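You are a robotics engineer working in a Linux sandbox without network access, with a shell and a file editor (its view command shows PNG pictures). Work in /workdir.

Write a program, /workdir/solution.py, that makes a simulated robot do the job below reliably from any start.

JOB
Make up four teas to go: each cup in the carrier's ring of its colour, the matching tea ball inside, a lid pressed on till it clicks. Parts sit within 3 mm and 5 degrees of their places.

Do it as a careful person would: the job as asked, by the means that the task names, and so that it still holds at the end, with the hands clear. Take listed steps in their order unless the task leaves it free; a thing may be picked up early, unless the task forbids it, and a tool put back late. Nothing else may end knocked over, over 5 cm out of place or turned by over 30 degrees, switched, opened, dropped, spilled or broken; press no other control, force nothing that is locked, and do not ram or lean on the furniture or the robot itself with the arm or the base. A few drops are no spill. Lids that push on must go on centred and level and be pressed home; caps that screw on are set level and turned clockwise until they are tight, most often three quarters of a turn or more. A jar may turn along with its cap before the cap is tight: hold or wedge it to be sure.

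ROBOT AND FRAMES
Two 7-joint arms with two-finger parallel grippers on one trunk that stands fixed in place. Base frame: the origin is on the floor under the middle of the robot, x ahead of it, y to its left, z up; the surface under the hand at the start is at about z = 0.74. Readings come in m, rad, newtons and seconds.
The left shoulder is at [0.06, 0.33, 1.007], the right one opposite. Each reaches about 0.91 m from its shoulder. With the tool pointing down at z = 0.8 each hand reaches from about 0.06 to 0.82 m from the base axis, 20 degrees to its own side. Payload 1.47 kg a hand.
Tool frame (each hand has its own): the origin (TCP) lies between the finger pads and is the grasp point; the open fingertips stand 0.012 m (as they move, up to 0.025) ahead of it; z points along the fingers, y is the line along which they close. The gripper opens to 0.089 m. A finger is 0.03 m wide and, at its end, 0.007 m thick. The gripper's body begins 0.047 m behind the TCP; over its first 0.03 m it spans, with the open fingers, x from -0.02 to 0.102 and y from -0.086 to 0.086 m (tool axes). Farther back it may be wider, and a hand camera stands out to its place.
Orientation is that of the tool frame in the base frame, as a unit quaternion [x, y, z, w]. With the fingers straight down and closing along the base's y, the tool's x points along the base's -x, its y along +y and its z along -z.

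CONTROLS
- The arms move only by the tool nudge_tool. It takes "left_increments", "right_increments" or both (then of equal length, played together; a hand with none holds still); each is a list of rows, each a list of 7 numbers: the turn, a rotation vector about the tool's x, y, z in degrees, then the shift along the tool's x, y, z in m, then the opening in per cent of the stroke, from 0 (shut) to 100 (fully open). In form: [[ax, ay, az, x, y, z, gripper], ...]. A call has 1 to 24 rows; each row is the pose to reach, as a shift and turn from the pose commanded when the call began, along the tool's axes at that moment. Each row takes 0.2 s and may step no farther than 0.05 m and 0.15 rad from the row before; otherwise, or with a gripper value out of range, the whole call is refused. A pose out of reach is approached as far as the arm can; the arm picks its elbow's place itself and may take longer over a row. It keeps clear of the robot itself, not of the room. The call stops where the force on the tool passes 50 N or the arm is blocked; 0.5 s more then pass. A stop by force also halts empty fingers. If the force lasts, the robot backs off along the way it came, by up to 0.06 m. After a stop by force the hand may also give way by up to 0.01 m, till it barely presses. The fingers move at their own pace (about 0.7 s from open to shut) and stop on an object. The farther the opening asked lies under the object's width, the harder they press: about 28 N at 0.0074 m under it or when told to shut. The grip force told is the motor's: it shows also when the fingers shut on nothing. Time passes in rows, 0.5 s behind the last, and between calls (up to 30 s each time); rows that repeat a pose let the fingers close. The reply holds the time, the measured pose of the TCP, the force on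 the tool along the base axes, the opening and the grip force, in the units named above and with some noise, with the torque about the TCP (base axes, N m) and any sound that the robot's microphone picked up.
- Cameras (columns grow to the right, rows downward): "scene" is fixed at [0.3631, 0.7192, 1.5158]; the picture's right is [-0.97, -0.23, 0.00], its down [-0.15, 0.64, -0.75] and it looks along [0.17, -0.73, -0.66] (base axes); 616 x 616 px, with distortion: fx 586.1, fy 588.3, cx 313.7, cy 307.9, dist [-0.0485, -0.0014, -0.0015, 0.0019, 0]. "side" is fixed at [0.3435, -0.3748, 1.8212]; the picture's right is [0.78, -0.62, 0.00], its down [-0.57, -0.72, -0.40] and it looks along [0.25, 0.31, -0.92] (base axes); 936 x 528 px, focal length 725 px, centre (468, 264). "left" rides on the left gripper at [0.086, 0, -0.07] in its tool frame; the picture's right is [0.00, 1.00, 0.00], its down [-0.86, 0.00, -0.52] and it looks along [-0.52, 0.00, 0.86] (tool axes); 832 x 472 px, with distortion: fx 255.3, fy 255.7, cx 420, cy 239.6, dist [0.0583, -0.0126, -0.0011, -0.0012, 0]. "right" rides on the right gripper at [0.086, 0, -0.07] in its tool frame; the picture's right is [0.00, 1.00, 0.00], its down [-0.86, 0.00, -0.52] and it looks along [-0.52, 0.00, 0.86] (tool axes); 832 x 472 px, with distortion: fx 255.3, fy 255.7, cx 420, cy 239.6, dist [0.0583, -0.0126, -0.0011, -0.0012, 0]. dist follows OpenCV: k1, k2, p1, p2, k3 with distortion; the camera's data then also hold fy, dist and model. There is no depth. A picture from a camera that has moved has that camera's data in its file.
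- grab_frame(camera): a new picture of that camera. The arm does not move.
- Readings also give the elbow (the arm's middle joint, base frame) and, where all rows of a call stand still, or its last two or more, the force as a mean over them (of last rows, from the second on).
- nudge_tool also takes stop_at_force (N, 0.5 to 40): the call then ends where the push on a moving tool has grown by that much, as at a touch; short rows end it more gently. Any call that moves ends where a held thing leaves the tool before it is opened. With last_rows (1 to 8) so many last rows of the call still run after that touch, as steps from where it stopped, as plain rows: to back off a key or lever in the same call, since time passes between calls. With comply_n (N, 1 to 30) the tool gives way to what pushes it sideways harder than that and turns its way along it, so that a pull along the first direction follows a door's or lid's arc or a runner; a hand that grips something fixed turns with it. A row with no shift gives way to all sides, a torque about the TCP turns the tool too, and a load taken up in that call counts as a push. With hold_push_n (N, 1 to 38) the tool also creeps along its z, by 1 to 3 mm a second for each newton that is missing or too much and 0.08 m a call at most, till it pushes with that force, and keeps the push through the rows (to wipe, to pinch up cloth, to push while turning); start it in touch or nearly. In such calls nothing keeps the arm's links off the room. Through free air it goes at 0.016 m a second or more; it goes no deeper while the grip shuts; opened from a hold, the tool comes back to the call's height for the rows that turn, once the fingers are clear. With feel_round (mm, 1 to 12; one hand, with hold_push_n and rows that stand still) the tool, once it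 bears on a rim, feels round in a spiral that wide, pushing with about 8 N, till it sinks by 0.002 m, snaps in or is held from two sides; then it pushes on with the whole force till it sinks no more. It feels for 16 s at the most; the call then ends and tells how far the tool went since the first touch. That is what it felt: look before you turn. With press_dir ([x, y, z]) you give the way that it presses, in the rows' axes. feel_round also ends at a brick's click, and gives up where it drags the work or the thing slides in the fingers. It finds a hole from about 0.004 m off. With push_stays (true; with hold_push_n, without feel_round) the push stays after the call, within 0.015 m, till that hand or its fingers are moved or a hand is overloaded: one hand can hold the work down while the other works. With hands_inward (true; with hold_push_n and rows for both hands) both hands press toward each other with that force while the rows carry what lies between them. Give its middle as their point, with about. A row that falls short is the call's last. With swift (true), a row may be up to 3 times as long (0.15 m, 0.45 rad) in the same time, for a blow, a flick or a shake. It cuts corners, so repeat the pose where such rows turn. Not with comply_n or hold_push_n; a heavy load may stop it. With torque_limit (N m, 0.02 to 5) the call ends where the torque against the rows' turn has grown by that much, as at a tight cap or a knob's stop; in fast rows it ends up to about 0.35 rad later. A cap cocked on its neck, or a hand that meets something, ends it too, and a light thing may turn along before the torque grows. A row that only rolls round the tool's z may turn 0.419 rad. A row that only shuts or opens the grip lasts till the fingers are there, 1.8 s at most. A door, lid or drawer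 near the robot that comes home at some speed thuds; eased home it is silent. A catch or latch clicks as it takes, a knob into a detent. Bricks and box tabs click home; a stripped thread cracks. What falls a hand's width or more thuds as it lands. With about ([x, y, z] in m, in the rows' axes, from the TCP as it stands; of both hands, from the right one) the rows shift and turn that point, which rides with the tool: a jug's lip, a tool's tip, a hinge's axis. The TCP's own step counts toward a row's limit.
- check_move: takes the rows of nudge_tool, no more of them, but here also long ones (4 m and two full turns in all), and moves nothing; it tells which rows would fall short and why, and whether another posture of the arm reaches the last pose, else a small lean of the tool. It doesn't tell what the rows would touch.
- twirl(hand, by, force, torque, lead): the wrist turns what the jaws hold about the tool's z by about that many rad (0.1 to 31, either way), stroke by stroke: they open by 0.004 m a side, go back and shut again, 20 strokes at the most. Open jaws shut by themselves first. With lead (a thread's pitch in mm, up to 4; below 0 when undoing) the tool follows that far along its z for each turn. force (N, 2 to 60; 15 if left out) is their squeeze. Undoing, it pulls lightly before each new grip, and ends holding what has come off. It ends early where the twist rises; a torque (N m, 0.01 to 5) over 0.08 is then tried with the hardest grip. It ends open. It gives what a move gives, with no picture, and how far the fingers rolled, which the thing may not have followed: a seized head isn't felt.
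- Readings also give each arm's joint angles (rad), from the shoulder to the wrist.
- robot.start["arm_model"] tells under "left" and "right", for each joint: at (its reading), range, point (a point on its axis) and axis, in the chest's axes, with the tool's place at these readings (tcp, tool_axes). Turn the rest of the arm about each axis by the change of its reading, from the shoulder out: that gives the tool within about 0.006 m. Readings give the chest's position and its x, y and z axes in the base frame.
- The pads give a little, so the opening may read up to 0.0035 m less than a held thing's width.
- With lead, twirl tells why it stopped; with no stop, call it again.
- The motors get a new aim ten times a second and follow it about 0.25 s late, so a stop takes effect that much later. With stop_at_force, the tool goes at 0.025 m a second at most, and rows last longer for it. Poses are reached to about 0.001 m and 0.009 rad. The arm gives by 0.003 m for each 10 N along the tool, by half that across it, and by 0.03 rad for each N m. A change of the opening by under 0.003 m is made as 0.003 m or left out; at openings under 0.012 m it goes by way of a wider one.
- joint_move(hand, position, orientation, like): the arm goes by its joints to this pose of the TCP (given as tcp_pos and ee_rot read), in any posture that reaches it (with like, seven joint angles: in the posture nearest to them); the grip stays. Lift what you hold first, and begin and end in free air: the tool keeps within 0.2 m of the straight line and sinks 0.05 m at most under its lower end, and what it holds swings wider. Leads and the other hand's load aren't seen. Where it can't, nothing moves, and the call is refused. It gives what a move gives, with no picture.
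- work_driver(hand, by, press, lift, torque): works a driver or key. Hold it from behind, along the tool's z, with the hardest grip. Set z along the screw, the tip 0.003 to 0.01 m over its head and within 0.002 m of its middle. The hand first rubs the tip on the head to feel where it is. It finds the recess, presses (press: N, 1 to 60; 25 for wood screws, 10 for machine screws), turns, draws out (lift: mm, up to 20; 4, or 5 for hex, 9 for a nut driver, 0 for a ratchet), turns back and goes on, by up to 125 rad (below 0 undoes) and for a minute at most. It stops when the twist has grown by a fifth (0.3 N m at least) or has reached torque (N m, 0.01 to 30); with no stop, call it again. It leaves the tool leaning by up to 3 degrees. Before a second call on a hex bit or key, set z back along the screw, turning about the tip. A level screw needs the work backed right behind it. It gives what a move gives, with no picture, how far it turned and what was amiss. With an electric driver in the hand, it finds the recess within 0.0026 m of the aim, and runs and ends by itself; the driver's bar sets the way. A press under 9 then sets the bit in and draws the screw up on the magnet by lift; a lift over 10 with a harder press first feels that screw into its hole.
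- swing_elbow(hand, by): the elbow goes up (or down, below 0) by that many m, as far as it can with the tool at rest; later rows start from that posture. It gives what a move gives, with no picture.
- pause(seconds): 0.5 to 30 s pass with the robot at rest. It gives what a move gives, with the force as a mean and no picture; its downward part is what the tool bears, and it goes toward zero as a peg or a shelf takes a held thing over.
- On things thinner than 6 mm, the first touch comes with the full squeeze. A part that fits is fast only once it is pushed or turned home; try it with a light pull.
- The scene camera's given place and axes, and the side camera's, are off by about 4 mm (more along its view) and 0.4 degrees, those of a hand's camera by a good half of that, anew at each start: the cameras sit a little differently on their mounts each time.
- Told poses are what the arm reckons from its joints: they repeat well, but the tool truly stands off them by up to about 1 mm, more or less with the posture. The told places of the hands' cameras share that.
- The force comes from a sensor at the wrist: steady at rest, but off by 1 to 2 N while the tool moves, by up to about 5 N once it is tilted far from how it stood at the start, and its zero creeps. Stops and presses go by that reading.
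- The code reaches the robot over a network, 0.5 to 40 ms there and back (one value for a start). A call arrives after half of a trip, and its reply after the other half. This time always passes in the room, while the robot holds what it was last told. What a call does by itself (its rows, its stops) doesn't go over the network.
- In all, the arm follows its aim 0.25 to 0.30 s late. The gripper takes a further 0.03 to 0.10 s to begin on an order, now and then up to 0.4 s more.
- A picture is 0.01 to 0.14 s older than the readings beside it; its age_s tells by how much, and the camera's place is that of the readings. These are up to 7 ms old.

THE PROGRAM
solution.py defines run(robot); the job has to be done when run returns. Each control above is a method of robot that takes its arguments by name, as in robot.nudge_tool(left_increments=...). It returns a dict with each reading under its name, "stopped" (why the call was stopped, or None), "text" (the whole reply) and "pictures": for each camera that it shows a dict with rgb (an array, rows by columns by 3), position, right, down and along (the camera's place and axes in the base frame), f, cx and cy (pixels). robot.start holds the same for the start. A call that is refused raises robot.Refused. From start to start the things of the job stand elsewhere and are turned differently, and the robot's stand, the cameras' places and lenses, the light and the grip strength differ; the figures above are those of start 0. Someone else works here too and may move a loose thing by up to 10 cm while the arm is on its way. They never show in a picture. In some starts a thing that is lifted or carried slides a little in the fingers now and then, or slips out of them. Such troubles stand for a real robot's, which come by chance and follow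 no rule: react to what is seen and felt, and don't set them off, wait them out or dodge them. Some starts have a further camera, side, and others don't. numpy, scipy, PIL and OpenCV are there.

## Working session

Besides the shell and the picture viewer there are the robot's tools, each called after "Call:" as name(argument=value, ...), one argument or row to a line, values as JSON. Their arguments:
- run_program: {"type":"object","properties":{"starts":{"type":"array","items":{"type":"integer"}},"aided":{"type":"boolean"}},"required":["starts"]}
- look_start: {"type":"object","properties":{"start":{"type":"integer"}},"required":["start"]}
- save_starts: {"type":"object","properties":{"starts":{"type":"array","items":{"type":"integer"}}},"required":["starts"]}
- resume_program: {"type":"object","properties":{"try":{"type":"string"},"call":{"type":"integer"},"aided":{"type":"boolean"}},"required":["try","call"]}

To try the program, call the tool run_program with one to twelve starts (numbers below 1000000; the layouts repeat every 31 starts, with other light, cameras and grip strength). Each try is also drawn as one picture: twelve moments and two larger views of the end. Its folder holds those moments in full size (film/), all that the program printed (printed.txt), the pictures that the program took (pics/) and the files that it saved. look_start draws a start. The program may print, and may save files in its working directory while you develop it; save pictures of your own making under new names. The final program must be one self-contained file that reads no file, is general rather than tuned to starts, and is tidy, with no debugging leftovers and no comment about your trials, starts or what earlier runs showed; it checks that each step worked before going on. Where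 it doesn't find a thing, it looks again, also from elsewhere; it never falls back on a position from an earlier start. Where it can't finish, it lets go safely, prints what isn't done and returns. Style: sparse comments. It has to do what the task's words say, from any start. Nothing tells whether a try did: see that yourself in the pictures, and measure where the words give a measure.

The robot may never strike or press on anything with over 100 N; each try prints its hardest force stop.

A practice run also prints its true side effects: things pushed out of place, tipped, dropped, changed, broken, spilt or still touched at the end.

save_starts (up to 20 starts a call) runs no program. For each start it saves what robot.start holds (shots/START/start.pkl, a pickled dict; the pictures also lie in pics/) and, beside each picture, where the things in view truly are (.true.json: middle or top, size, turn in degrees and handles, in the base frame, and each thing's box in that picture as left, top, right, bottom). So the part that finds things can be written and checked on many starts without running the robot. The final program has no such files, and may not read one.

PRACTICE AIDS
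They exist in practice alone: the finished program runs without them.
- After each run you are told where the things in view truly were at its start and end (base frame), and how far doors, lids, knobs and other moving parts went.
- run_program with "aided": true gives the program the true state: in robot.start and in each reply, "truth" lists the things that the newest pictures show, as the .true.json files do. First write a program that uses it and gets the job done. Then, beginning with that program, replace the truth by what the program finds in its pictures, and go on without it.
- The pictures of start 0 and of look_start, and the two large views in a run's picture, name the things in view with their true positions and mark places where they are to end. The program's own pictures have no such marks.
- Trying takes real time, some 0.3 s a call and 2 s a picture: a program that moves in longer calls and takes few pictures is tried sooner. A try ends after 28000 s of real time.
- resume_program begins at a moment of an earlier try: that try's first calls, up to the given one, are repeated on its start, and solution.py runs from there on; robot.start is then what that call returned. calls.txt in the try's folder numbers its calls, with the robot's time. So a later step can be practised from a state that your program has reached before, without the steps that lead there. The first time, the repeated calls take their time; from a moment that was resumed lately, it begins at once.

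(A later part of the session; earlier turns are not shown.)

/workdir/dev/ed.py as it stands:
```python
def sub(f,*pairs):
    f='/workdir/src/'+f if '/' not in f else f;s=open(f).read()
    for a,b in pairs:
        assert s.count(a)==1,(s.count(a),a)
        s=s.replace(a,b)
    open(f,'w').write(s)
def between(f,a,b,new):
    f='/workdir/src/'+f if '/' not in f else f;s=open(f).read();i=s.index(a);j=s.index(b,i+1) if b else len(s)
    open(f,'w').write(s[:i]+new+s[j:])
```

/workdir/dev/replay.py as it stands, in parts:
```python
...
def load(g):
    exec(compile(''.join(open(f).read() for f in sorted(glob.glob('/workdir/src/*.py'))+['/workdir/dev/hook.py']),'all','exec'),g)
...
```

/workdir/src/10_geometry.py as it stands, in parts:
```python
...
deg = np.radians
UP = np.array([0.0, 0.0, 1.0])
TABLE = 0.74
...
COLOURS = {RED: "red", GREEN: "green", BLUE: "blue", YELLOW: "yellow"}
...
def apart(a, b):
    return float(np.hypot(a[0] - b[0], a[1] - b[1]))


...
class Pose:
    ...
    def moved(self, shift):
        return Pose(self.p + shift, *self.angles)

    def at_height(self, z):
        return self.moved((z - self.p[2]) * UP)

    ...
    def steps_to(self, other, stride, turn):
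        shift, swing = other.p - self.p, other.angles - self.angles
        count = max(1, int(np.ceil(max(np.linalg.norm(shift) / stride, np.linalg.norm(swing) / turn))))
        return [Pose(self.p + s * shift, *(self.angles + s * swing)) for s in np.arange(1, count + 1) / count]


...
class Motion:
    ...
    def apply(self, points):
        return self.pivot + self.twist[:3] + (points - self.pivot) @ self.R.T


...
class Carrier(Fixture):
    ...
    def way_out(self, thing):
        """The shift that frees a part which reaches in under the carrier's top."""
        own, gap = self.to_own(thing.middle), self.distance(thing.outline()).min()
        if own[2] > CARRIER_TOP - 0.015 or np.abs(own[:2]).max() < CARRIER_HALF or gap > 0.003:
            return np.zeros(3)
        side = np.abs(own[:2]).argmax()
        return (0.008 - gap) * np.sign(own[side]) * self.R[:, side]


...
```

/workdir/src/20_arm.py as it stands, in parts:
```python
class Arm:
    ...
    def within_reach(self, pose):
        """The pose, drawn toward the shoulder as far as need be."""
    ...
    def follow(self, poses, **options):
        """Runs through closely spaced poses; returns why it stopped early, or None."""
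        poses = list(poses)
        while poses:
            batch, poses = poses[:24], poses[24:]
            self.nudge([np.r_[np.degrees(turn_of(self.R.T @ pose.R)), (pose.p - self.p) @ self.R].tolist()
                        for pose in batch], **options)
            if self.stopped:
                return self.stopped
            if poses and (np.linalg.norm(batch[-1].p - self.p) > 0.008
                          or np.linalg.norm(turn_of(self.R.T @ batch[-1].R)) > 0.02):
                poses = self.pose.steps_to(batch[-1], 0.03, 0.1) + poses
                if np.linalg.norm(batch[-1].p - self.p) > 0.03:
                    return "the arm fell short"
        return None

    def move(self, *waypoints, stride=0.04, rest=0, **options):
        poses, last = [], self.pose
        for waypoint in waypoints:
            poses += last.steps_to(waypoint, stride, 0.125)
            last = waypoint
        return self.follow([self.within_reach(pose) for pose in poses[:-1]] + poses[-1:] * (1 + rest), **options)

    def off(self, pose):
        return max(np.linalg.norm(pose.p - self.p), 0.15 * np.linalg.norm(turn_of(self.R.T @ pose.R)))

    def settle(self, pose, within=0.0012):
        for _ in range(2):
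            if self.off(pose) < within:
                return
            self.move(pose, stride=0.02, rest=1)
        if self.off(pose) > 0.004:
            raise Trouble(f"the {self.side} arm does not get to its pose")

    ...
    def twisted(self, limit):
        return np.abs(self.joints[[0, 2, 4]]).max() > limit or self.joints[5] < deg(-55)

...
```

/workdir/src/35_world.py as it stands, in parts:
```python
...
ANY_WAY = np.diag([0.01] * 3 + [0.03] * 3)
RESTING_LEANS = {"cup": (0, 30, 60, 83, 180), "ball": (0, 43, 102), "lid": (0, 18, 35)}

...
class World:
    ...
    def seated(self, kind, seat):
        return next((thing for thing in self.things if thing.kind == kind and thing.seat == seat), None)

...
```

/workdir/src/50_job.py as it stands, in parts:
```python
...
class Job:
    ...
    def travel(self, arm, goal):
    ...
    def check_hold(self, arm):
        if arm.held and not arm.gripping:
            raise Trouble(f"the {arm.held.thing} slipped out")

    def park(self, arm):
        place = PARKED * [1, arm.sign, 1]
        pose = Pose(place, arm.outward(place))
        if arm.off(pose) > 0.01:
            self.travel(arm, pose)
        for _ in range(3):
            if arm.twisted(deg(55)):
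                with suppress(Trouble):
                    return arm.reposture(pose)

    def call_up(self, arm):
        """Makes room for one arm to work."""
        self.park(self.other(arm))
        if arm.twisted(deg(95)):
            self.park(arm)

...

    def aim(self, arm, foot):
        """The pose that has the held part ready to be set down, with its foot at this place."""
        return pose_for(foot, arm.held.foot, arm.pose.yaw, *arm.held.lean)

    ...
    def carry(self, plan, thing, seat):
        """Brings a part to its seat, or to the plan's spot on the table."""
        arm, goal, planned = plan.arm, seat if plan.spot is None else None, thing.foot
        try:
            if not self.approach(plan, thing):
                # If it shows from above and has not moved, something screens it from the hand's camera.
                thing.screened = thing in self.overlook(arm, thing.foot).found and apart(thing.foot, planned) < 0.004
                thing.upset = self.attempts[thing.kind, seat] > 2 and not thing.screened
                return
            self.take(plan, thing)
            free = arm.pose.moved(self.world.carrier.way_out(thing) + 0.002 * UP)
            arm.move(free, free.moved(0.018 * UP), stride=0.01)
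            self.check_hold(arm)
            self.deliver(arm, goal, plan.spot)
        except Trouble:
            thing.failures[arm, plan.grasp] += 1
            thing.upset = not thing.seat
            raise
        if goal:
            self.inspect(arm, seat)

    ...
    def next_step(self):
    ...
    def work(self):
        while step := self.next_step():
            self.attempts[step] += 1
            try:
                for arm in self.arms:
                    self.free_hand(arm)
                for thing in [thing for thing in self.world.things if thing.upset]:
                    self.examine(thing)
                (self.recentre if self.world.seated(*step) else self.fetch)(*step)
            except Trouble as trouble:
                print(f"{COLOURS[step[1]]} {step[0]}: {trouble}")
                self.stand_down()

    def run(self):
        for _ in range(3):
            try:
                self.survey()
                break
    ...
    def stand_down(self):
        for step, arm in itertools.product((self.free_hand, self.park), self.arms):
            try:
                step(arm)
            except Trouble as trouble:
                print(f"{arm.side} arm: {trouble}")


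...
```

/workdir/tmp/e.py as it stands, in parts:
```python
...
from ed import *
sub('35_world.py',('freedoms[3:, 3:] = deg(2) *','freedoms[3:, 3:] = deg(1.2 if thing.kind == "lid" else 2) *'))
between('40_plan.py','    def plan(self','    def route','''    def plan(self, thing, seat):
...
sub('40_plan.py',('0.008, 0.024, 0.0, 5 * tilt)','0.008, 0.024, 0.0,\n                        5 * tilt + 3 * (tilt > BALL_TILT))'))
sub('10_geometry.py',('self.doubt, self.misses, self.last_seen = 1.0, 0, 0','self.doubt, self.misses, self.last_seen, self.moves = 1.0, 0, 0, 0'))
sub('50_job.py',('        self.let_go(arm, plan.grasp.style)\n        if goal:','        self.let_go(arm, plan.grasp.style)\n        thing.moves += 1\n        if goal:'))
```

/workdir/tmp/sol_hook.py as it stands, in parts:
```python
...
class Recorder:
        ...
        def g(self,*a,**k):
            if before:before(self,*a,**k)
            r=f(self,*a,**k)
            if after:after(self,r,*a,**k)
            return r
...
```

```bash
cd /workdir && cat src/30_view.py; cat dev/calls.py dev/hook.py dev/drop_near.py build.sh
```

```text
CHROMA = {WOOD: (0, 0), WHITE: (-0.21, 0.19), RED: (0.62, 0.15), GREEN: (-0.6, -0.17),
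          BLUE: (-0.55, 0.6), YELLOW: (0.03, -0.62)}
GLARE_MARGIN = 0.02
CELL = 0.003
GRID = np.stack(np.meshgrid(np.arange(0.2, 1.2, CELL), np.arange(-0.8, 0.85, CELL), [0.0], indexing="ij"), -1)[:, :, 0]
Outline = namedtuple("Outline", "body points corners normals top")
Fit = namedtuple("Fit", "motion seen match doubt")


def colour_labels(image):
    """A label for each pixel, by its hue relative to that of the table's wood."""
    smooth = cv2.GaussianBlur(image, (0, 0), 0.8)
    logs = np.log(smooth + 4)
    chroma = logs[..., [0, 2]] - logs[..., [1]]
    value = smooth.max(-1)
    samples, wood = chroma[::4, ::4][value[::4, ::4] > 45], np.array([0.19, -0.25])
    for spread in (0.22, 0.15, 0.1):
        near = samples[np.linalg.norm(samples - wood, axis=1) < spread]
        if len(near) > 500:
            wood = np.median(near, axis=0)
    hues = (np.array([CHROMA[label] for label in range(DARK)]) + wood).astype(np.float32)
    scores = 2 * chroma @ hues.T - (hues ** 2).sum(1)
    scores[..., WHITE] -= GLARE_MARGIN
    labels = scores.argmax(-1).astype(np.uint8)
    labels[value < np.where(labels <= WHITE, 36, 16)] = DARK
    return labels


class View:
    """A picture from a hand's camera."""

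    def __init__(self, picture, arm, other):
        self.image = np.asarray(picture["rgb"], np.float32)
        self.labels = colour_labels(self.image)
        self.size = np.array(self.labels.shape[::-1])
        self.arm, self.tool = arm, arm.R
        left, _, right = np.linalg.svd(np.array([picture[name] for name in ("right", "down", "along")], float))
        self.told = np.array(picture["position"], float), left @ right
        self.focal = np.array([picture["f"], picture.get("fy", picture["f"])], float)
        self.centre = np.array([picture["cx"], picture["cy"]], float)
        self.distortion = np.array(picture.get("dist", np.zeros(5)), float)
        self.field = 1.25 * ((self.size / 2 / self.focal) ** 2).sum()
        self.mounted(arm.mount)
        self.found = set()
        self.robot = self.outlines(arm.hand_bodies()[:7] + other.hand_bodies() + other.link_bodies())

    def mounted(self, mount):
        self.slack = 0.0005 if mount.any() else 0.005
        self.origin = self.told[0] + self.tool @ mount[:3]
        self.axes = self.told[1] @ rotation(self.tool @ mount[3:]).T

    def project(self, points):
        """Pixels of points; NaN for those far outside the picture."""
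        own = (points - self.origin) @ self.axes.T
        depth = np.maximum(own[..., 2], 1e-6)
        x, y = own[..., 0] / depth, own[..., 1] / depth
        r = x * x + y * y
        r = np.where(r < self.field, r, np.nan)
        k1, k2, p1, p2, k3 = self.distortion
        gain = 1 + r * (k1 + r * (k2 + r * k3))
        return np.stack([x * gain + 2 * p1 * x * y + p2 * (r + 2 * x * x),
                         y * gain + 2 * p2 * x * y + p1 * (r + 2 * y * y)], -1) * self.focal + self.centre

    def on_plane(self, pixel, z):
        flat = cv2.undistortPoints(((np.asarray(pixel, float) - self.centre) / self.focal).reshape(1, 1, 2),
                                   np.eye(3), self.distortion)
        ray = np.append(flat, 1.0) @ self.axes
        return self.origin + ray * (z - self.origin[2]) / min(ray[2], -0.01)

    def inside(self, pixels, margin=0):
        return ((pixels >= margin) & (pixels <= self.size - 1 - margin)).all(-1)

    def labels_at(self, pixels):
        inside = self.inside(pixels)
        column, row = np.moveaxis(np.where(inside[..., None], pixels + 0.5, 0).astype(int), -1, 0)
        return np.where(inside, self.labels[row, column], DARK)

    def steepness(self, point):
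        return np.arctan2(apart(point, self.origin), self.origin[2] - point[2])

    def outlines(self, bodies):
        found = []
        for body in bodies:
            pixels = self.project(body.points)
            valid = np.flatnonzero(np.isfinite(pixels[:, 0]))
            if len(valid) > 3 and self.inside(pixels[valid], -40).any():
                hull = valid[cv2.convexHull(pixels[valid].astype(np.float32), returnPoints=False)[:, 0]]
                sides = np.roll(pixels[hull], -1, 0) - pixels[hull]
                normals = sides[:, ::-1] * [1, -1] / (np.linalg.norm(sides, axis=1, keepdims=True) + 1e-9)
                found.append(Outline(body, body.points[hull], pixels[hull], normals, body.points[:, 2].max()))
        return found

    @staticmethod
    def depth_in(outline, pixels):
        """How many pixels deep these lie within an outline."""
        return ((outline.normals * outline.corners).sum(1) - pixels @ outline.normals.T).min(-1)

    def hidden(self, points, label, blockers):
        """Which points lie behind something else, or in front of something of their own colour."""
        pixels = self.project(points)
        hidden, alike = ~self.inside(pixels, 4), np.zeros(len(points), bool)
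        if not hidden.all():
            low, high = pixels[~hidden].min(0) - 4, pixels[~hidden].max(0) + 4
            for blocker in sorted(blockers, key=lambda outline: outline.top):
                if (blocker.corners.max(0) > low).all() and (blocker.corners.min(0) < high).all():
                    depth = self.depth_in(blocker, pixels)
                    hidden |= (depth > -2.5) & (blocker.top > points[:, 2] + 0.002)
                    alike = alike | (depth > -2.5) if blocker.body.label == label else alike & (depth < 2.5)
        return hidden | alike

    def contour(self, outline, blockers, window=None):
        """Evenly spaced points of an outline that are open to view, their normals, and their share of it."""
        lengths = np.linalg.norm(np.roll(outline.corners, -1, 0) - outline.corners, axis=1)
        ends = np.cumsum(lengths)
        marks = np.linspace(0, ends[-1], int(np.clip(ends[-1] / 2.5, 16, 120)), endpoint=False)
        side = np.searchsorted(ends, marks, side="right")
        share = ((ends[side] - marks) / lengths[side])[:, None]
        points = share * outline.points[side] + (1 - share) * np.roll(outline.points, -1, 0)[side]
        open_ = ~self.hidden(points, outline.body.label, blockers)
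        if window:
            open_ &= self.depth_in(window, self.project(points)) > 2.5
        return points[open_], outline.normals[side][open_], open_.mean()

    def edge_gaps(self, points, normals, label, reach):
        """How many pixels farther out the true edge of a patch of this colour lies; NaN where there is none."""
        pixels = self.project(points)
        steps = np.arange(-reach - 3, reach + 3) + 0.5
        runs = np.cumsum(self.labels_at(pixels[:, None] + steps[:, None] * normals[:, None]) == label, axis=1)
        runs = np.pad(runs, ((0, 0), (1, 0)))
        drop = 2 * runs[:, 3:-3] - runs[:, :-6] - runs[:, 6:]
        offsets = np.arange(-reach, reach + 1)
        best = (drop - 0.9 * np.abs(offsets) / (reach + 1)).argmax(1)
        fine = offsets[best][:, None] + np.arange(-2.5, 2.6, 0.5)
        probes = (pixels[:, None] + fine[..., None] * normals[:, None]).astype(np.float32)
        colours = cv2.remap(self.image, probes[..., 0], probes[..., 1], cv2.INTER_LINEAR)
        slope = np.linalg.norm(colours[:, 2:] - colours[:, :-2], axis=-1)
        weight = np.maximum(slope - 0.6 * slope.max(1, keepdims=True), 0) + 1e-6
        gaps = (weight * fine[:, 1:-1]).sum(1) / weight.sum(1)
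        return np.where(drop[np.arange(len(best)), best] >= 2, gaps, np.nan)

    def trace(self, bodies, blockers, reach, window=None):
        outlines = self.outlines(bodies)
        points, normals, gaps, seen = [np.zeros((0, 3))], [np.zeros((0, 2))], [np.zeros(0)], 0.0
        for outline in outlines:
            others = blockers + [other for other in outlines if other is not outline]
            some, outward, share = self.contour(outline, others, window)
            if len(some):
                points.append(some)
                normals.append(outward)
                gaps.append(self.edge_gaps(some, outward, outline.body.label, reach))
                seen = max(seen, share)
        return np.vstack(points), np.vstack(normals), np.concatenate(gaps), seen

    def fit(self, bodies, pivot, freedoms, blockers, reaches=(9, 5, 2), window=None):
        """Moves bodies onto their edges in the picture. `freedoms` are twists, each as large as is likely."""
        freedoms = np.vstack([freedoms, np.r_[self.slack * unit(pivot - self.origin), 0, 0, 0]])
        amounts, prior = np.zeros(len(freedoms)), np.eye(len(freedoms))
        for reach in reaches:
            motion = Motion(pivot, amounts @ freedoms)
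            moved = [body._replace(points=motion.apply(body.points)) for body in bodies]
            points, normals, gaps, seen = self.trace(moved, blockers, reach, window)
            found = np.isfinite(gaps)
            if found.sum() < 8:
                return Fit(Motion(pivot, np.zeros(6)), seen if len(gaps) >= 14 else 0.0, 0.0, 1.0)
            points, normals, wanted = points[found], normals[found], gaps[found]
            flows = freedoms[:, None, :3] + np.cross(freedoms[:, None, 3:], points - pivot)
            slopes = (((self.project(points + 0.01 * flows) - self.project(points)) * normals).sum(-1) / 0.01).T
            step, errors = 0, wanted
            for scale in np.geomspace(reach, max(0.6, reach / 4), 5):
                weights = 0.5 / (1 + (errors / scale) ** 2)
                normal = slopes.T * weights @ slopes + prior
                step = np.linalg.solve(normal, slopes.T @ (weights * wanted) - amounts)
                errors = wanted - slopes @ step
            amounts = amounts + step
        spread = freedoms[:-1, :3].T @ np.linalg.inv(normal)[:-1, :-1] @ freedoms[:-1, :3]
        near = np.clip(0.0009 * self.focal[0] / np.linalg.norm(pivot - self.origin), 0.9, 2.0)
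        return Fit(Motion(pivot, amounts[:-1] @ freedoms[:-1]), seen, (np.abs(errors) < near).sum() / len(gaps),
                   float(np.sqrt(np.linalg.eigvalsh(spread)[-1])))

    def covered(self, outlines, margin=3):
        mask = np.zeros(self.labels.shape, np.uint8)
        for outline in outlines:
            cv2.fillConvexPoly(mask, outline.corners.round().astype(np.int32), 1)
        return cv2.dilate(mask, np.ones((2 * margin + 1,) * 2, np.uint8)) > 0

    def plan_view(self, z):
        """The labels laid out on the grid at this height; dark where the robot is in the way."""
        labels = np.where(self.covered(self.robot), DARK, self.labels).astype(np.uint8)
        pixels = np.nan_to_num(self.project(GRID + z * UP), nan=-9).astype(np.float32)
        return cv2.remap(labels, pixels[..., 0], pixels[..., 1], cv2.INTER_NEAREST, borderValue=DARK)

    def showing(self, body, blockers, window=None):
        """How often each label occurs on the part of a body that is open to view."""
        counts = np.zeros(DARK + 1, int)
        for outline in self.outlines([body]):
            middle = outline.points.mean(0)
            points = np.vstack([middle + share * (outline.points - middle) for share in (0.4, 0.6, 0.8)])
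            pixels = self.project(points)
            open_ = self.inside(pixels) if window is None else self.depth_in(window, pixels) > 1
            for blocker in blockers:
                open_ &= (self.depth_in(blocker, pixels) < -1) | (blocker.top < points[:, 2])
            counts += np.bincount(self.labels_at(pixels[open_]), minlength=DARK + 1)
        return counts

    def patches(self, label, covered):
        """The middles of the patches of one colour that nothing known accounts for, with their radii."""
        mask = ((self.labels == label) & ~covered).astype(np.uint8)
        mask = cv2.morphologyEx(cv2.morphologyEx(mask, cv2.MORPH_CLOSE, np.ones((3, 3))), cv2.MORPH_OPEN, np.ones((3, 3)))
        depth = cv2.distanceTransform(np.pad(mask, 1), cv2.DIST_L2, 5)[1:-1, 1:-1]
        peaks = (depth >= 3) & (depth >= cv2.dilate(depth, np.ones((15, 15))) - 0.7)
        return [(middle, depth[round(middle[1]), round(middle[0])])
                for middle in cv2.connectedComponentsWithStats(peaks.astype(np.uint8))[3][1:]]
"""python dev/calls.py run from to : readings of recorded calls"""
import sys;sys.path.insert(0,'/workdir/dev')
from replay import *
from scipy.spatial.transform import Rotation
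g={'__name__':'x'};load(g);R=Replay(sys.argv[1]);A={s:g['Arm'](R,s) for s in('left','right')}
np.set_printoptions(precision=3,suppress=True,linewidth=200)
for n,(name,kw,r) in enumerate(R.calls[:int(sys.argv[3])+1]):
    if isinstance(r,str): print(n,name,r);continue
    if 'left_tcp_pos' not in r: continue
    side=kw.get('hand') or ('left' if 'left_increments' in kw else 'right');a=A[side];p0,R0=a.p,a.R
    for b in A.values(): b.read(r)
    if n>=int(sys.argv[2]):
        rows=kw.get(side+'_increments');s=''
        if rows: s=f'rows {len(rows)} g{rows[-1][6]:.0f} miss {1000*(a.p-p0-R0@rows[-1][3:6])}'
        print(n,name[:5],side[0],s,'p',a.p,np.degrees(a.pose.angles).round(),'w %.4f %.0fN'%(a.width,a.squeeze),'str %.3f'%a.stretch(a.pose),'q',a.joints.round(2),a.stopped,{k:v for k,v in kw.items() if 'incr' not in k and k!='press_dir'} or '')


# ---------------------------------------------------------------- dev hook
import pickle, time, sys, traceback
_NAME={v:k for k,v in COLOURS.items()}
class Recorder:
    def __init__(s,robot):
        s.robot=robot;s.start=robot.start;s.Refused=robot.Refused;s.f=open('rec.pkl','wb');s.n=0;s.truth=robot.start.get('truth');s.time=0
        s.dump('start',{},robot.start)
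    def dump(s,name,kw,r):
        if isinstance(r,dict):
            r=dict(r);r['pictures']={k:{a:b for a,b in v.items() if a!='rgb'} for k,v in (r.get('pictures') or {}).items()}
        pickle.dump((name,kw,r),s.f);s.f.flush()
    def __getattr__(s,name):
        def call(**kw):
            try: r=getattr(s.robot,name)(**kw)
            except s.Refused as e: s.dump(name,kw,str(e));raise
            s.n+=1;s.dump(name,kw,r);s.truth=r.get('truth');s.time=r.get('time',s.time);return r
        return call
def note(*a): print(*a,file=LOG,flush=True)
def mm(v): return ' '.join(f'{x*1000:.1f}' for x in np.atleast_1d(v))
def true_of(T,thing):
    best=None
    for t in T or []:
        n=t['name'].split()
        if n[-1]==thing.kind and _NAME.get(n[0],WHITE)==thing.colour:
            d=np.linalg.norm(np.array(t['centre'])-thing.middle)
            if best is None or d<best[0]:best=(d,t)
def instrument(robot):
    def wrap(cls,name,before=None,after=None):
        f=getattr(cls,name);f=getattr(f,'orig',f)
        def g(self,*a,**k):
            if before:before(self,*a,**k)
            r=f(self,*a,**k)
            if after:after(self,r,*a,**k)
            return r
        g.orig=f;setattr(cls,name,g)
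    def looked(job,v,arm,survey=False):
        W=job.world;T=robot.truth;tag=sys._getframe(2).f_code.co_name
        if tag in('overlook','still_at'):tag=sys._getframe(3).f_code.co_name
        if tag=='g':tag=sys._getframe(4).f_code.co_name
        s=f'    #{robot.n} {tag} {arm.side[0]} n={"".join(str(sum(t.kind==k for t in W.things)) for k in KINDS)}'
        off=np.zeros(3)
        car=[t for t in T or [] if 'carrier' in t['name']]
        if W.carrier in v.found:
            s+=' car'
            if car: off=(W.carrier.origin-car[0]['centre'])*[1,1,0];s+=f'({mm(off[:2])})'
        if arm.held:
            t=arm.held.thing;s+=f' held{"" if t in v.found else "(NOT GAUGED)"} foot[{mm(arm.held.foot)}] lev{np.degrees(arm.held.lean).round(1)}';q=true_of(T,t)
            if q: s+=f' err[{mm(t.middle-q["centre"]-off)}] tilt {np.degrees(np.arccos(min(1,t.axis[2]))):.1f}/{q["tilt"]}'
        for t in W.things:
            q=true_of(T,t)
            if t in v.found and q and not(arm.held and t is arm.held.thing):
                e=t.middle-q['centre']
                if np.linalg.norm(e)>(0.012 if survey else 0.005): s+=f' !{t} err[{mm(e)}]'
                elif t.seat and apart(t.foot,v.origin)<0.03: s+=f' {t.kind} off[{mm((t.foot-W.carrier.ring(t.seat))[:2])}] err[{mm((e-off)[:2])}]'
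            elif t in v.found and t.seat and apart(t.foot,v.origin)<0.03: s+=f' {t.kind} off[{mm((t.foot-W.carrier.ring(t.seat))[:2])}]'
            elif t in v.found and T is not None and not q and not(arm.held and t is arm.held.thing): s+=f' ?{t} {t.foot[:2].round(3)}'
        note(s)
    wrap(Job,'look',after=looked)
    wrap(Job,'fetch',before=lambda j,k,s:note(f'FETCH {k} {COLOURS[s]} call {robot.n} t={robot.time:.0f}'))
    wrap(Job,'recentre',before=lambda j,k,s:note(f'RECENTRE {k} {COLOURS[s]} call {robot.n}'))
    def troubled(e,*a): Exception.__init__(e,*a);note('TROUBLE',*a,'call',robot.n)
    Trouble.__init__=troubled
    def pose_s(t): return f'{t} mid {t.middle.round(3)} lean {np.degrees(np.arccos(np.clip(t.axis[2],-1,1))):.0f} az {np.degrees(np.arctan2(t.axis[1],t.axis[0])):.0f} seat {t.seat}'
    def reinstated(w,r,t,g,v):
        q=true_of(robot.truth,t);note(f'  EXAMINED #{robot.n}',r,pose_s(t),'true',q and (q['centre'],q['tilt']))
    wrap(World,'reinstate',after=reinstated)
    wrap(World,'postures',after=lambda w,r,v,t:note(f'    #{robot.n} postures',len(r),r and pose_s(r[0])))
    wrap(Job,'approach',before=lambda j,p,t:note(f'  plan {t} {t.foot[:2].round(3)} {p.arm.side} {p.grasp.style} tilt {np.degrees(p.pick.tilt):.0f}>{np.degrees(p.grasp.tilt):.0f} cost {p.cost:.2f} spot {p.spot}'),after=lambda j,r,p,t:r or note('  MOVED/UNSEEN'))
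    wrap(Job,'press',after=lambda j,r,a,p:note('    pressed',r,a.heard,a.force,mm(a.carried().foot-p)))
    wrap(Job,'set_down',after=lambda j,r,a,s,p:r is not None or note('    SETDOWN FAILED',a.p,a.force,a.stopped))
    wrap(Job,'survey',after=lambda j,r:note('SURVEY',[(str(t),t.foot[:2].round(2).tolist()) for t in j.world.things],j.world.card and j.world.card.origin.round(3)))
    wrap(World,'calibrate',after=lambda w,r,a,v:note('  calib',r,mm(a.mount[:3]),np.degrees(a.mount[3:]).round(2)))
    wrap(Arm,'reposture',before=lambda a,p:note('  reposture',a.side,a.joints))
_run=run
def run(robot):
    global LOG
    LOG=open('log.txt','w');rec=Recorder(robot);instrument(rec);t0=time.time()
    try: _run(rec)
    except Exception: note('CRASH',traceback.format_exc());raise
    note('END calls',rec.n,'robot s',round(rec.time),'real s',round(time.time()-t0),'cpu',round(time.process_time()))


# ---------------------------------------------------------------- dev: let parts fall on purpose
DROP_KINDS=("cup","ball","lid");DROP_P=0.3
_rng=None;_dropped=set();_follow=Arm.follow
def follow(arm,poses,**o):
    global _rng
    poses=list(poses)
    if _rng is None:_rng=np.random.default_rng(int(abs(arm.robot.start['left_tcp_pos'][0]*1e4+arm.robot.start['right_tcp_pos'][1]*1e6)))
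    t=arm.held and arm.held.thing
    if t and sys._getframe(2).f_code.co_name=='travel' and t.kind in DROP_KINDS:
        key=(t.kind,t.colour if t.kind!='lid' else sum(x.kind=='lid' and bool(x.seat) for x in JOB.world.things))
        if key not in _dropped:
            _dropped.add(key)
            if _rng.random()<DROP_P:
                gaps=[JOB.world.carrier.distance((held_at(arm.held,p).foot*[1,1,0]+0.75*UP)[None])[0] for p in poses[:20]];near=[i for i,g in enumerate(gaps) if i and -0.005<g<0.06]
                k=int(_rng.choice(near)) if near else 2;poses=(poses+poses[-1:]*3)[:k+3];pc=100*arm.opening/STROKE;wide=100*min(STROKE,arm.width+0.02)/STROKE
                rows=[[*np.degrees(turn_of(arm.R.T@p.R)).tolist(),*((p.p-arm.p)@arm.R).tolist(),pc if i<k else wide] for i,p in enumerate(poses)]
                arm.read(arm.robot.nudge_tool(**{f"{arm.side}_increments":rows}));arm.stand(3);at=held_at(arm.held,poses[k]).foot
                arm.robot.pause(seconds=1.5)
                T=arm.robot.grab_frame(camera='scene').get('truth') or [];T=T+(arm.robot.grab_frame(camera=arm.side).get('truth') or [])
                q=true_of(T,t.placed(at*[1,1,0]+TABLE*UP))
                note(f'DROPPED {t} from {at.round(3)} (carrier gap {JOB.world.carrier.distance((at*[1,1,0]+0.75*UP)[None])[0]:.3f}) ->',q and (q['centre'],q['tilt'],q['foot_top_z']))
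                return "the held thing left the tool"
    return _follow(arm,poses,**o)
Arm.follow=follow
_init=Job.__init__
def init(j,r):
    global JOB;JOB=j;_init(j,r)
Job.__init__=init
#!/bin/bash
cd /workdir; cat src/*.py > solution.py
for f in "$@"; do cat dev/$f.py >> solution.py; done
python -m pyflakes solution.py 2>/dev/null | head; python -m py_compile solution.py && wc -l solution.py
```

```bash
cd /workdir && grep -n "" runs/029_start190/log.txt | sed -n '/#23[0-9]/,/#28[0-9]/p' | cut -c1-220 | head -60; python dev/calls.py runs/029_start190 243 262 | cut -c1-230
```

```text
244 nudge l rows 7 g100 miss [ 0.326 -0.56   0.168] p [0.561 0.377 0.887] [185.  18.  -0.] w 0.0884 0N str 0.368 q [ 0.01  0.05 -0.11  2.35  0.01  0.44 -0.01] None 
246 nudge l rows 5 g100 miss [ 0.135  0.049 -0.632] p [0.605 0.262 0.886] [186.  18.   0.] w 0.0884 0N str 0.413 q [ 0.18  0.18 -0.04  2.17 -0.15  0.49  0.38] None 
248 nudge l rows 8 g74 miss [ 0.207  0.522 -0.513] p [0.539 0.446 0.814] [194.   0.  -0.] w 0.0664 0N str 0.420 q [-0.1   0.3  -0.14  2.14  0.07  0.7  -0.05] None 
250 nudge l rows 4 g74 miss [ 0.289 -0.324  0.187] p [0.539 0.445 0.774] [194.   0.  -0.] w 0.0664 0N str 0.416 q [-0.1   0.39 -0.13  2.16  0.09  0.6  -0.06] None {'stop_at_force': 4}
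252 nudge l rows 3 g44 miss [-0.3  0.   0.8] p [0.538 0.445 0.775] [194.   0.  -0.] w 0.0420 8N str 0.416 q [-0.1   0.38 -0.13  2.16  0.09  0.6  -0.06] None 
253 nudge l rows 3 g44 miss [ 0.2  0.1 -0.6] p [0.539 0.445 0.794] [194.   0.  -0.] w 0.0420 7N str 0.417 q [-0.1   0.34 -0.14  2.15  0.08  0.65 -0.05] None 
254 nudge l rows 15 g44 miss [ 0.212 -0.326  0.2  ] p [0.651 0.198 0.867] [182.  -0.  -0.] w 0.0481 25N str 0.542 q [ 0.2   0.55  0.02  1.57 -0.01  1.02  0.26] None 
256 nudge l rows 2 g44 miss [-0.161  0.513 -0.33 ] p [0.652 0.199 0.861] [182.   0.  -0.] w 0.0481 24N str 0.539 q [ 0.2   0.56  0.02  1.58 -0.01  1.    0.26] None 
257 nudge l rows 2 g44 miss [-0.161 -0.387  0.37 ] p [0.652 0.198 0.856] [182.   0.   0.] w 0.0481 24N str 0.539 q [ 0.21  0.57  0.02  1.58 -0.02  0.99  0.27] None {'stop_at_force': 2.5}
259 nudge l rows 2 g44 miss [-0.11  -0.744 -0.459] p [0.652 0.198 0.853] [182.   0.  -0.] w 0.0481 24N str 0.538 q [ 0.2   0.57  0.02  1.59 -0.01  0.98  0.27] None 
260 nudge l rows 2 g44 miss [0.29  0.656 0.341] p [0.653 0.199 0.854] [182.  -0.  -0.] w 0.0481 24N str 0.541 q [ 0.2   0.58  0.02  1.58 -0.01  1.    0.26] None 
261 nudge l rows 3 g44 miss [0.49  0.256 4.441] p [0.653 0.199 0.846] [182.   0.  -0.] w 0.0481 24N str 0.538 q [ 0.2   0.58  0.02  1.59 -0.01  0.97  0.26] stopped in row 3 (left hand): the force on the tool changed by as much as 
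262 nudge l rows 4 g44 miss [-0.2  0.3 -0.7] p [0.653 0.199 0.845] [182.   0.  -0.] w 0.0481 25N str 0.536 q [ 0.2   0.58  0.02  1.6  -0.01  0.95  0.26] None {'hold_push_n': 12}
```

```bash
cd /workdir && grep -n "DROPPED\|TROUBLE\|EXAMINED\|FETCH lid\|plan lid\|car(" runs/029_start190/log.txt | cut -c1-200 | tail -70
```

```text
14:    #27 search l n=344 car(0.2 -0.3)
22:DROPPED red cup from [0.472 0.128 0.788] (carrier gap 0.039) -> ([0.45, 0.121, 0.776], 0, [0.74, 0.812])
23:TROUBLE the red cup slipped out call 42
27:  EXAMINED #56 True red cup mid [0.451 0.121 0.776] lean 0 az 0 seat None true ([0.45, 0.121, 0.776], 0)
30:    #58 approach l n=444 car(0.7 -0.7) !red cup err[3.8 -4.0 0.0]
35:    #63 approach l n=444 car(0.7 -0.4)
40:  EXAMINED #74 True red cup mid [0.398 0.179 0.776] lean 0 az 0 seat None true ([0.397, 0.18, 0.776], 0)
45:    #82 bring_over l n=444 car(0.7 -1.1) held foot[-9.4 0.2 72.2] lev[ 8. -0.] err[-0.2 -0.2 0.6] tilt 0.3/0
46:    #91 inspect l n=444 car(1.1 -0.8) cup off[-1.4 0.6] err[-0.5 -0.3]
51:    #99 bring_over l n=444 car(0.7 -1.6) held foot[-0.7 1.1 74.3] lev[0.6 0.4] err[0.5 0.4 -0.4] tilt 0.9/1
52:    #109 inspect l n=444 car(1.0 -1.0) cup off[0.5 -0.1] err[-0.4 -0.0]
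57:    #117 bring_over l n=444 car(0.9 -1.2) held foot[-0.8 1.5 73.6] lev[1.3 0.9] err[-0.1 -0.1 -0.8] tilt 1.4/1
58:    #126 inspect l n=444 car(1.1 -0.7) cup off[-1.1 0.3] err[-0.2 0.2]
63:    #134 bring_over l n=444 car(0.9 -0.8) held foot[-1.3 1.0 74.8] lev[1.6 0.1] err[-0.5 0.2 -0.7] tilt 1.5/1 cup off[0.5 -0.0] err[-0.4 0.0]
64:    #143 inspect l n=444 car(0.7 -0.8) cup off[0.7 -0.2] err[-0.3 -0.3]
69:    #151 bring_over l n=444 car(1.0 -0.9) held foot[-0.4 0.1 49.3] lev[0. 0.] err[-0.2 0.4 -0.6] tilt 0.2/1
70:    #160 inspect l n=444 car(1.0 -0.8) ball off[-0.6 0.8] err[-0.6 -0.2] cup off[-1.3 0.5] err[-0.4 -0.4]
75:    #168 bring_over l n=444 car(0.7 -1.3) held foot[0.7 0.5 48.3] lev[0. 0.] err[-0.5 0.7 -0.6] tilt 0.9/1
76:    #176 inspect l n=444 car(0.9 -1.1) cup off[0.5 -0.1] err[-0.4 0.0] ball off[1.3 -0.8] err[0.4 0.3]
79:    #178 approach l n=444 car(1.1 -1.1)
80:    #180 approach l n=444 car(1.1 -0.8)
81:    #184 bring_over l n=444 car(1.0 -1.1) held foot[0.2 0.2 49.1] lev[0. 0.] err[-0.7 0.1 -0.5] tilt 0.4/0
82:    #193 inspect l n=444 car(1.2 -0.5) ball off[-0.3 -1.0] err[-0.4 -0.1] cup off[-1.0 0.3] err[-0.1 0.2]
92:    #214 bring_over r n=444 car(-0.1 0.2) held foot[0.8 -0.0 48.8] lev[0. 0.] err[-0.4 -0.1 -0.4] tilt 0.5/1
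93:    #223 inspect r n=444 car(-0.6 0.1) ball off[0.4 1.2] err[0.4 0.2] cup off[0.4 0.2] err[0.4 0.2]
94:FETCH lid red call 223 t=334
95:  plan lid [0.689 0.43 ] left boss tilt 0>0 cost 0.34 spot None
98:DROPPED lid from [0.661 0.256 0.832] (carrier gap 0.012) -> ([0.664, 0.268, 0.753], 4, [0.739, 0.767])
99:TROUBLE the lid slipped out call 235
102:  EXAMINED #247 True lid mid [0.665 0.268 0.751] lean 0 az 0 seat None true ([0.664, 0.268, 0.753], 4)
103:FETCH lid red call 247 t=370
104:  plan lid [0.539 0.446] left boss tilt 0>0 cost 0.27 spot None
107:    #255 bring_over l n=444 car(1.0 -1.0) held foot[0.1 0.5 34.5] lev[0.2 0.2] err[-0.8 -0.0 -0.3] tilt 0.6/0
108:    #258 set_down l n=444 car(1.1 -0.9) held foot[0.5 0.4 34.5] lev[-0.1 -0.2] err[-0.2 0.3 0.4] tilt 0.6/1
110:    #268 inspect l n=444 car(1.0 -0.9) lid off[-1.1 0.9] err[-0.2 -0.0]
111:FETCH lid yellow call 268 t=400
112:  plan lid [ 0.618 -0.105] left boss tilt 5>5 cost 0.54 spot None
115:    #276 bring_over l n=444 car(0.7 -1.2) held foot[-2.2 0.2 34.9] lev[ 4.9 -0.1] err[0.3 -0.1 0.8] tilt 0.2/0
116:    #279 set_down l n=444 car(0.7 -1.1) held foot[-1.9 0.1 35.1] lev[ 4.8 -0.4] err[-0.4 -0.1 -0.0] tilt 0.2/1
118:    #290 inspect l n=444 car(1.0 -1.0) lid off[0.7 0.1] err[-0.2 0.2]
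119:FETCH lid green call 290 t=427
120:  plan lid [ 0.751 -0.148] right boss tilt 10>10 cost 0.74 spot None
123:DROPPED lid from [0.639 0.05  0.852] (carrier gap 0.005) -> ([0.646, 0.042, 0.774], 55, [0.732, 0.816])
124:TROUBLE the lid slipped out call 302
127:  EXAMINED #314 True lid mid [0.647 0.041 0.774] lean 55 az -90 seat None true ([0.646, 0.042, 0.774], 55)
128:FETCH lid green call 314 t=465
129:  plan lid [0.665 0.267] left boss tilt 5>5 cost 2.24 spot None
132:    #322 bring_over l n=444 car(1.2 -0.4) held foot[-3.1 0.4 37.1] lev[5.  0.1] err[-3.2 -0.6 -1.3] tilt 0.3/2 lid off[1.1 0.5] err[0.0 0.3]
133:    #324 bring_over l n=444 car(1.3 -0.3) held foot[-0.6 0.4 35.2] lev[4.8 0.1] err[-1.4 -0.0 0.2] tilt 0.2/2 lid off[1.0 0.4] err[-0.2 0.2]
134:    #327 set_down l n=444 car(1.2 -0.4) held foot[-0.2 0.7 34.8] lev[5.  0.1] err[-0.4 -0.9 0.9] tilt 0.1/2 lid off[1.0 0.5] err[-0.1 0.3]
136:    #338 inspect l n=444 car(1.1 -0.3) lid off[-1.7 0.5] err[-0.5 -0.6]
138:    #340 inspect l n=444 car(1.1 -0.4) lid off[-1.8 0.6] err[-0.6 -0.6]
139:  plan lid [0.565 0.215] left boss tilt 0>0 cost 0.26 spot None
140:    #350 inspect l n=444 car(1.0 -0.4) lid off[-0.3 0.5] err[-0.1 -0.7]
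141:FETCH lid blue call 350 t=514
142:  plan lid [0.647 0.05 ] right across tilt 34>-21 cost 2.23 spot [ 0.47 -0.05  0.74]
143:TROUBLE the fingers shut beside the lid call 355
146:  EXAMINED #365 True lid mid [0.654 0.046 0.767] lean 33 az -85 seat None true ([0.653, 0.047, 0.768], 33)
147:FETCH lid blue call 365 t=543
148:  plan lid [0.653 0.052] right across tilt 34>1 cost 0.85 spot [ 0.47 -0.05  0.74]
152:  EXAMINED #385 True lid mid [ 0.47  -0.046  0.751] lean 0 az 0 seat None true ([0.471, -0.048, 0.751], 0)
153:FETCH lid blue call 385 t=577
154:  plan lid [ 0.47  -0.046] right boss tilt 0>0 cost 0.26 spot None
157:    #393 bring_over r n=444 car(-0.1 0.6) held foot[-0.6 -0.3 34.7] lev[-0.1 -0. ] err[0.1 -0.8 -0.6] tilt 0.2/0
158:    #396 set_down r n=444 car(-0.6 0.8) held foot[-0.6 -0.6 34.4] lev[-0.4 -0.5] err[-0.5 -0.9 -0.5] tilt 0.8/0
160:    #407 inspect r n=444 car(-0.3 0.6) lid off[0.2 -0.6] err[0.2 -0.4]
162:    #410 inspect l n=444 car(1.1 -0.4) lid off[0.8 0.5] err[-0.4 -0.7]
164:    #412 inspect l n=444 car(1.0 -0.4) lid off[-0.6 -1.4] err[0.2 -0.3]
166:    #414 inspect l n=444 car(1.1 -0.1) lid off[-0.3 0.4] err[-0.1 -0.7]
168:    #416 inspect l n=444 car(1.2 -0.5) lid off[0.0 -0.6] err[0.1 -0.4]
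```

```bash
cd /workdir && cat > dev/cartrack.py <<'E'
"""python dev/cartrack.py run : true carrier/ball moves over the calls"""
import sys,pickle,numpy as np
f=open(sys.argv[1]+'/rec.pkl','rb');n=-1;last={}
while True:
    try: name,kw,r=pickle.load(f)
    except EOFError: break
    n+=1
    if not isinstance(r,dict): continue
    for t in r.get('truth') or []:
        if 'carrier' in t['name'] or 'ball' in t['name']:
            c=np.array(t['centre']);k=t['name']
            if k not in last or np.linalg.norm(c-last[k])>0.0019: print(n,name,k,c,t.get('turn'),t.get('tilt'));last[k]=c
E
python dev/cartrack.py runs/029_start190 | tail -30; python dev/calls.py runs/029_start190 314 326 | cut -c1-200
```

```text
171 nudge_tool yellow tea ball [0.654 0.102 0.773] None 1
172 nudge_tool yellow tea ball [0.654 0.101 0.763] None 0
182 nudge_tool green tea ball [0.581 0.286 0.775] None 0
183 nudge_tool green tea ball [0.557 0.198 0.842] None 0
185 nudge_tool green tea ball [0.556 0.198 0.839] None 0
186 nudge_tool green tea ball [0.556 0.198 0.775] None 0
187 nudge_tool green tea ball [0.556 0.198 0.773] None 0
189 nudge_tool green tea ball [0.557 0.197 0.763] None 0
199 nudge_tool blue tea ball [0.764 0.004 0.775] None 0
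200 nudge_tool blue tea ball [ 0.559 -0.019  0.784] None 0
202 nudge_tool blue tea ball [ 0.56  -0.019  0.78 ] None 0
203 nudge_tool blue tea ball [ 0.56  -0.019  0.755] None 0
212 nudge_tool blue tea ball [ 0.56  -0.019  0.775] None 1
213 nudge_tool blue tea ball [0.559 0.102 0.843] None 1
215 nudge_tool blue tea ball [0.558 0.102 0.838] None 1
216 nudge_tool blue tea ball [0.558 0.101 0.774] None 1
218 nudge_tool blue tea ball [0.558 0.102 0.772] None 1
219 nudge_tool blue tea ball [0.557 0.103 0.763] None 0
320 nudge_tool red tea ball [0.654 0.209 0.763] None 0
320 nudge_tool yellow tea ball [0.659 0.111 0.763] None 0
320 nudge_tool green tea ball [0.558 0.203 0.763] None 0
320 nudge_tool blue tea ball [0.562 0.108 0.763] None 0
320 nudge_tool cup carrier [0.609 0.158 0.758] None 0
321 nudge_tool red tea ball [0.662 0.223 0.763] None 0
321 nudge_tool yellow tea ball [0.672 0.133 0.764] None 43
321 nudge_tool green tea ball [0.565 0.215 0.763] None 0
321 nudge_tool blue tea ball [0.573 0.111 0.763] None 0
321 nudge_tool cup carrier [0.617 0.171 0.758] None 0
332 nudge_tool green tea ball [0.565 0.213 0.763] None 0
344 nudge_tool green tea ball [0.567 0.214 0.764] None 0
315 nudge l rows 17 g74 miss [-0.039  0.282  0.124] p [0.665 0.267 0.815] [264.   5.   0.] w 0.0655 0N str 0.536 q [ 0.22  0.64 -0.1   1.6  -0.04  0.91  1.62] None 
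317 nudge l rows 5 g74 miss [ 0.576 -0.682  0.224] p [0.665 0.265 0.775] [264.   5.   0.] w 0.0659 0N str 0.534 q [ 0.19  0.7  -0.07  1.61 -0.06  0.84  1.65] None {'stop_at_force': 4}
319 nudge l rows 3 g44 miss [ 0.6 -0.3  2.4] p [0.666 0.265 0.778] [264.   5.  -0.] w 0.0420 8N str 0.533 q [ 0.19  0.7  -0.07  1.62 -0.06  0.83  1.65] None 
320 nudge l rows 5 g44 miss [-0.963  0.343 -2.2  ] p [0.665 0.285 0.796] [264.   5.   0.] w 0.0420 7N str 0.531 q [ 0.17  0.66 -0.08  1.63 -0.05  0.86  1.61] None 
321 nudge l rows 16 g44 miss [0.266 0.204 0.006] p [0.557 0.197 0.87 ] [195.   5.  -0.] w 0.0420 7N str 0.431 q [ 0.15  0.22  0.13  2.09 -0.11  0.76  0.62] None 
323 nudge l rows 4 g44 miss [ 0.257 -0.054  0.113] p [0.565 0.215 0.869] [182.   5.   0.] w 0.0481 25N str 0.435 q [ 0.09  0.23  0.15  2.08 -0.08  0.76  0.32] None 
325 nudge l rows 2 g44 miss [-0.753 -0.055 -0.55 ] p [0.562 0.215 0.862] [182.   5.   0.] w 0.0481 24N str 0.430 q [ 0.09  0.23  0.15  2.1  -0.08  0.73  0.33] None 
326 nudge l rows 2 g44 miss [0.947 0.145 0.35 ] p [0.564 0.215 0.857] [182.   5.   0.] w 0.0481 25N str 0.430 q [ 0.09  0.24  0.14  2.1  -0.09  0.72  0.33] None {'stop_at_force': 2.5}
```

```bash
cd /workdir && cat dev/ed.py && cat > /tmp/miss.py <<'E'
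import sys,pickle,glob,numpy as np
from scipy.spatial.transform import Rotation as Ro
for run in sorted(glob.glob('runs/02[2-9]_*/rec.pkl')):
    f=open(run,'rb');n=-1;st={};out=[]
    while True:
        try: name,kw,r=pickle.load(f)
        except EOFError: break
        n+=1
        if not isinstance(r,dict) or 'left_tcp_pos' not in r: continue
        for s in('left','right'):
            p,R=np.array(r[s+'_tcp_pos']),Ro.from_quat(r[s+'_ee_rot'])
            rows=kw.get(s+'_increments')
            if rows and not r['stopped'] and 'hold_push_n' not in kw:
                p0,R0=st[s];g=np.array(rows[-1]);e=np.linalg.norm(p-p0-R0.apply(g[3:6]));a=((R0*Ro.from_rotvec(np.radians(g[:3]))).inv()*R).magnitude()
                if e>0.006 or a>0.04: out.append(f'{n}:{len(rows)}r/{e*1000:.0f}mm/{np.degrees(a):.0f}d')
            st[s]=p,R
    if out: print(run[5:18],len(out),' '.join(out[:10]))
E
python /tmp/miss.py
```

```text
def sub(f,*pairs):
    f='/workdir/src/'+f if '/' not in f else f;s=open(f).read()
    for a,b in pairs:
        assert s.count(a)==1,(s.count(a),a)
        s=s.replace(a,b)
    open(f,'w').write(s)
def between(f,a,b,new):
    f='/workdir/src/'+f if '/' not in f else f;s=open(f).read();i=s.index(a);j=s.index(b,i+1) if b else len(s)
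    open(f,'w').write(s[:i]+new+s[j:])
022_start104/ 2 285:4r/8mm/1d 317:4r/8mm/0d
022_start109/ 3 210:4r/7mm/1d 254:4r/6mm/1d 315:4r/6mm/1d
022_start110/ 1 278:4r/6mm/1d
023_start124/ 1 241:4r/6mm/1d
023_start125/ 1 202:4r/7mm/1d
023_start126/ 1 178:4r/8mm/0d
023_start130/ 2 212:4r/7mm/1d 247:4r/8mm/1d
023_start135/ 2 191:4r/7mm/1d 227:4r/10mm/1d
023_start166/ 2 234:4r/7mm/1d 269:4r/7mm/1d
025_start104/ 2 223:4r/8mm/1d 247:4r/8mm/0d
025_start126/ 2 220:4r/7mm/1d 243:4r/6mm/0d
025_start161/ 2 189:4r/9mm/1d 225:4r/9mm/1d
025_start166/ 3 214:4r/7mm/1d 237:4r/9mm/1d 283:4r/6mm/0d
025_start197/ 2 223:4r/7mm/0d 245:4r/9mm/1d
025_start99/r 3 213:4r/9mm/1d 248:4r/9mm/1d 271:4r/6mm/1d
028_start186/ 2 317:4r/7mm/0d 340:4r/6mm/0d
028_start187/ 3 287:4r/8mm/1d 310:4r/8mm/1d 391:4r/6mm/0d
028_start190/ 1 332:4r/6mm/1d
028_start194/ 1 446:4r/7mm/1d
029_start186/ 1 299:4r/6mm/1d
029_start190/ 1 405:4r/6mm/1d
029_start196/ 895 171:10r/58mm/9d 172:24r/26mm/156d 173:24r/21mm/123d 174:24r/22mm/123d 175:24r/24mm/129d 176:24r/25mm/130d 177:24r/26mm/132d 178:24r/27mm/126d 179:24r/29mm/128d 180:24r/30mm/130d
029_start199/ 1 388:4r/6mm/1d
```

```bash
cd /workdir && python - <<'E'
import sys;sys.path.insert(0,'dev')
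from ed import *
between('20_arm.py','''            if poses and (np.linalg.norm(batch[-1].p''','''    def move(self''','''            if self.off(batch[-1]) > 0.025:
                return "the arm fell short"
            if poses and self.off(batch[-1]) > 0.003:
                poses = self.pose.steps_to(batch[-1], 0.03, 0.1) + poses
        return None

''')
sub('20_arm.py',('''            self.move(pose, stride=0.02, rest=1)
        if self.off''','''            if self.move(pose, stride=0.02, rest=1):
                break
        if self.off'''))
sub('50_job.py',('''        if arm.off(pose) > 0.01:
            self.travel(arm, pose)
        for _ in range(3):
''','''        try:
            if arm.off(pose) > 0.01:
                self.travel(arm, pose)
        except Trouble:
            # A wrist that has wound itself up stops short of the place; in free air it can be unwound from there.
            if not arm.twisted(deg(95)):
                raise
            arm.move(arm.within_reach(arm.pose.at_height(place[2])))
            if arm.p[2] < TABLE + 0.2:
                raise
        for _ in range(3):
'''),
('''            free = arm.pose.moved(self.world.carrier.way_out(thing) + 0.002 * UP)
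            arm.move(free, free.moved(0.018 * UP), stride=0.01)
''','''            self.lift_out(arm)
'''),
('''            self.lift_out(arm)
            self.check_hold(arm)
''','''            self.lift_out(arm)
'''),
('''    def aim(self, arm, foot):
''','''    def lift_out(self, arm):
        way, raised = self.world.carrier.way_out(arm.held.thing), arm.pose.moved(0.02 * UP)
        if way.any():
            arm.move(arm.pose.moved(0.004 * UP), rest=1)
            arm.move(arm.pose.moved(way), stride=0.005, rest=1)
        arm.move(raised.moved(way), stride=0.01)
        self.check_hold(arm)

    def aim(self, arm, foot):
'''),
('''        while step := self.next_step():
            self.attempts[step] += 1
''','''        checked_at = self.world.carrier.origin
        while step := self.next_step():
            self.attempts[step] += 1
'''),
('''                print(f"{COLOURS[step[1]]} {step[0]}: {trouble}")
                self.stand_down()
''','''                print(f"{COLOURS[step[1]]} {step[0]}: {trouble}")
                self.stand_down()
            if apart(checked_at, self.world.carrier.origin) > 0.006:
                # What stands open in a carrier that has moved is checked anew.
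                checked_at = self.world.carrier.origin
                self.done = {thing for thing in self.done if self.world.seated("lid", thing.seat)}
'''))
sub('10_geometry.py',('(0.008 - gap) * np.sign','(0.014 - gap) * np.sign'))
sub('35_world.py',('"ball": (0, 43, 102)','"ball": (0, 43, 78, 102)'))
E
grep -n "def follow" -A18 src/20_arm.py
```

```text
76:    def follow(self, poses, **options):
77-        """Runs through closely spaced poses; returns why it stopped early, or None."""
78-        poses = list(poses)
79-        while poses:
80-            batch, poses = poses[:24], poses[24:]
81-            self.nudge([np.r_[np.degrees(turn_of(self.R.T @ pose.R)), (pose.p - self.p) @ self.R].tolist()
82-                        for pose in batch], **options)
83-            if self.stopped:
84-                return self.stopped
85-            if self.off(batch[-1]) > 0.025:
86-                return "the arm fell short"
87-            if poses and self.off(batch[-1]) > 0.003:
88-                poses = self.pose.steps_to(batch[-1], 0.03, 0.1) + poses
89-        return None
90-
91-    def move(self, *waypoints, stride=0.04, rest=0, **options):
92-        poses, last = [], self.pose
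93-        for waypoint in waypoints:
94-            poses += last.steps_to(waypoint, stride, 0.125)
```

```bash
cd /workdir && ./build.sh hook drop_near && timeout 500 python dev/fuzz.py 0 40 | tail -8; cat dev/drops.sh
```

```text
1839 solution.py
32 OK 29 gap 0.033  strain 0.00   [] 3s
33 OK 29 gap 0.033  strain 0.00   [] 4s
34 OK 28 gap 0.052  strain 0.00   [] 2s
35 OK 29 gap 0.028  strain 0.01   [] 6s
36 OK 29 gap 0.018  strain 0.00   [] 3s
37 OK 28 gap 0.027  strain 0.00   [] 3s
38 OK 28 gap 0.018  strain 0.00   [] 3s
39 OK 28 gap 0.067  strain 0.00   [] 4s
for r in "$@"; do echo "== $r"; grep -h -E "DROPPED|EXAMINED|TROUBLE|CRASH|shove|MOVED" $r/log.txt | grep -v "slipped out" | sed -E 's/seat None //; s/from \[[^]]*\] //; s/, \[0\.7[0-9]*, 0\.[0-9]*\]\)/)/; s/ true \(\[[^]]*\],/ true/; s/ +/ /g; s/EXAMINED/EX/; s/carrier gap/gap/' | cut -c1-110 | head -${N:-20}; grep -h -E "not done|gave" $r/printed.txt; done
```

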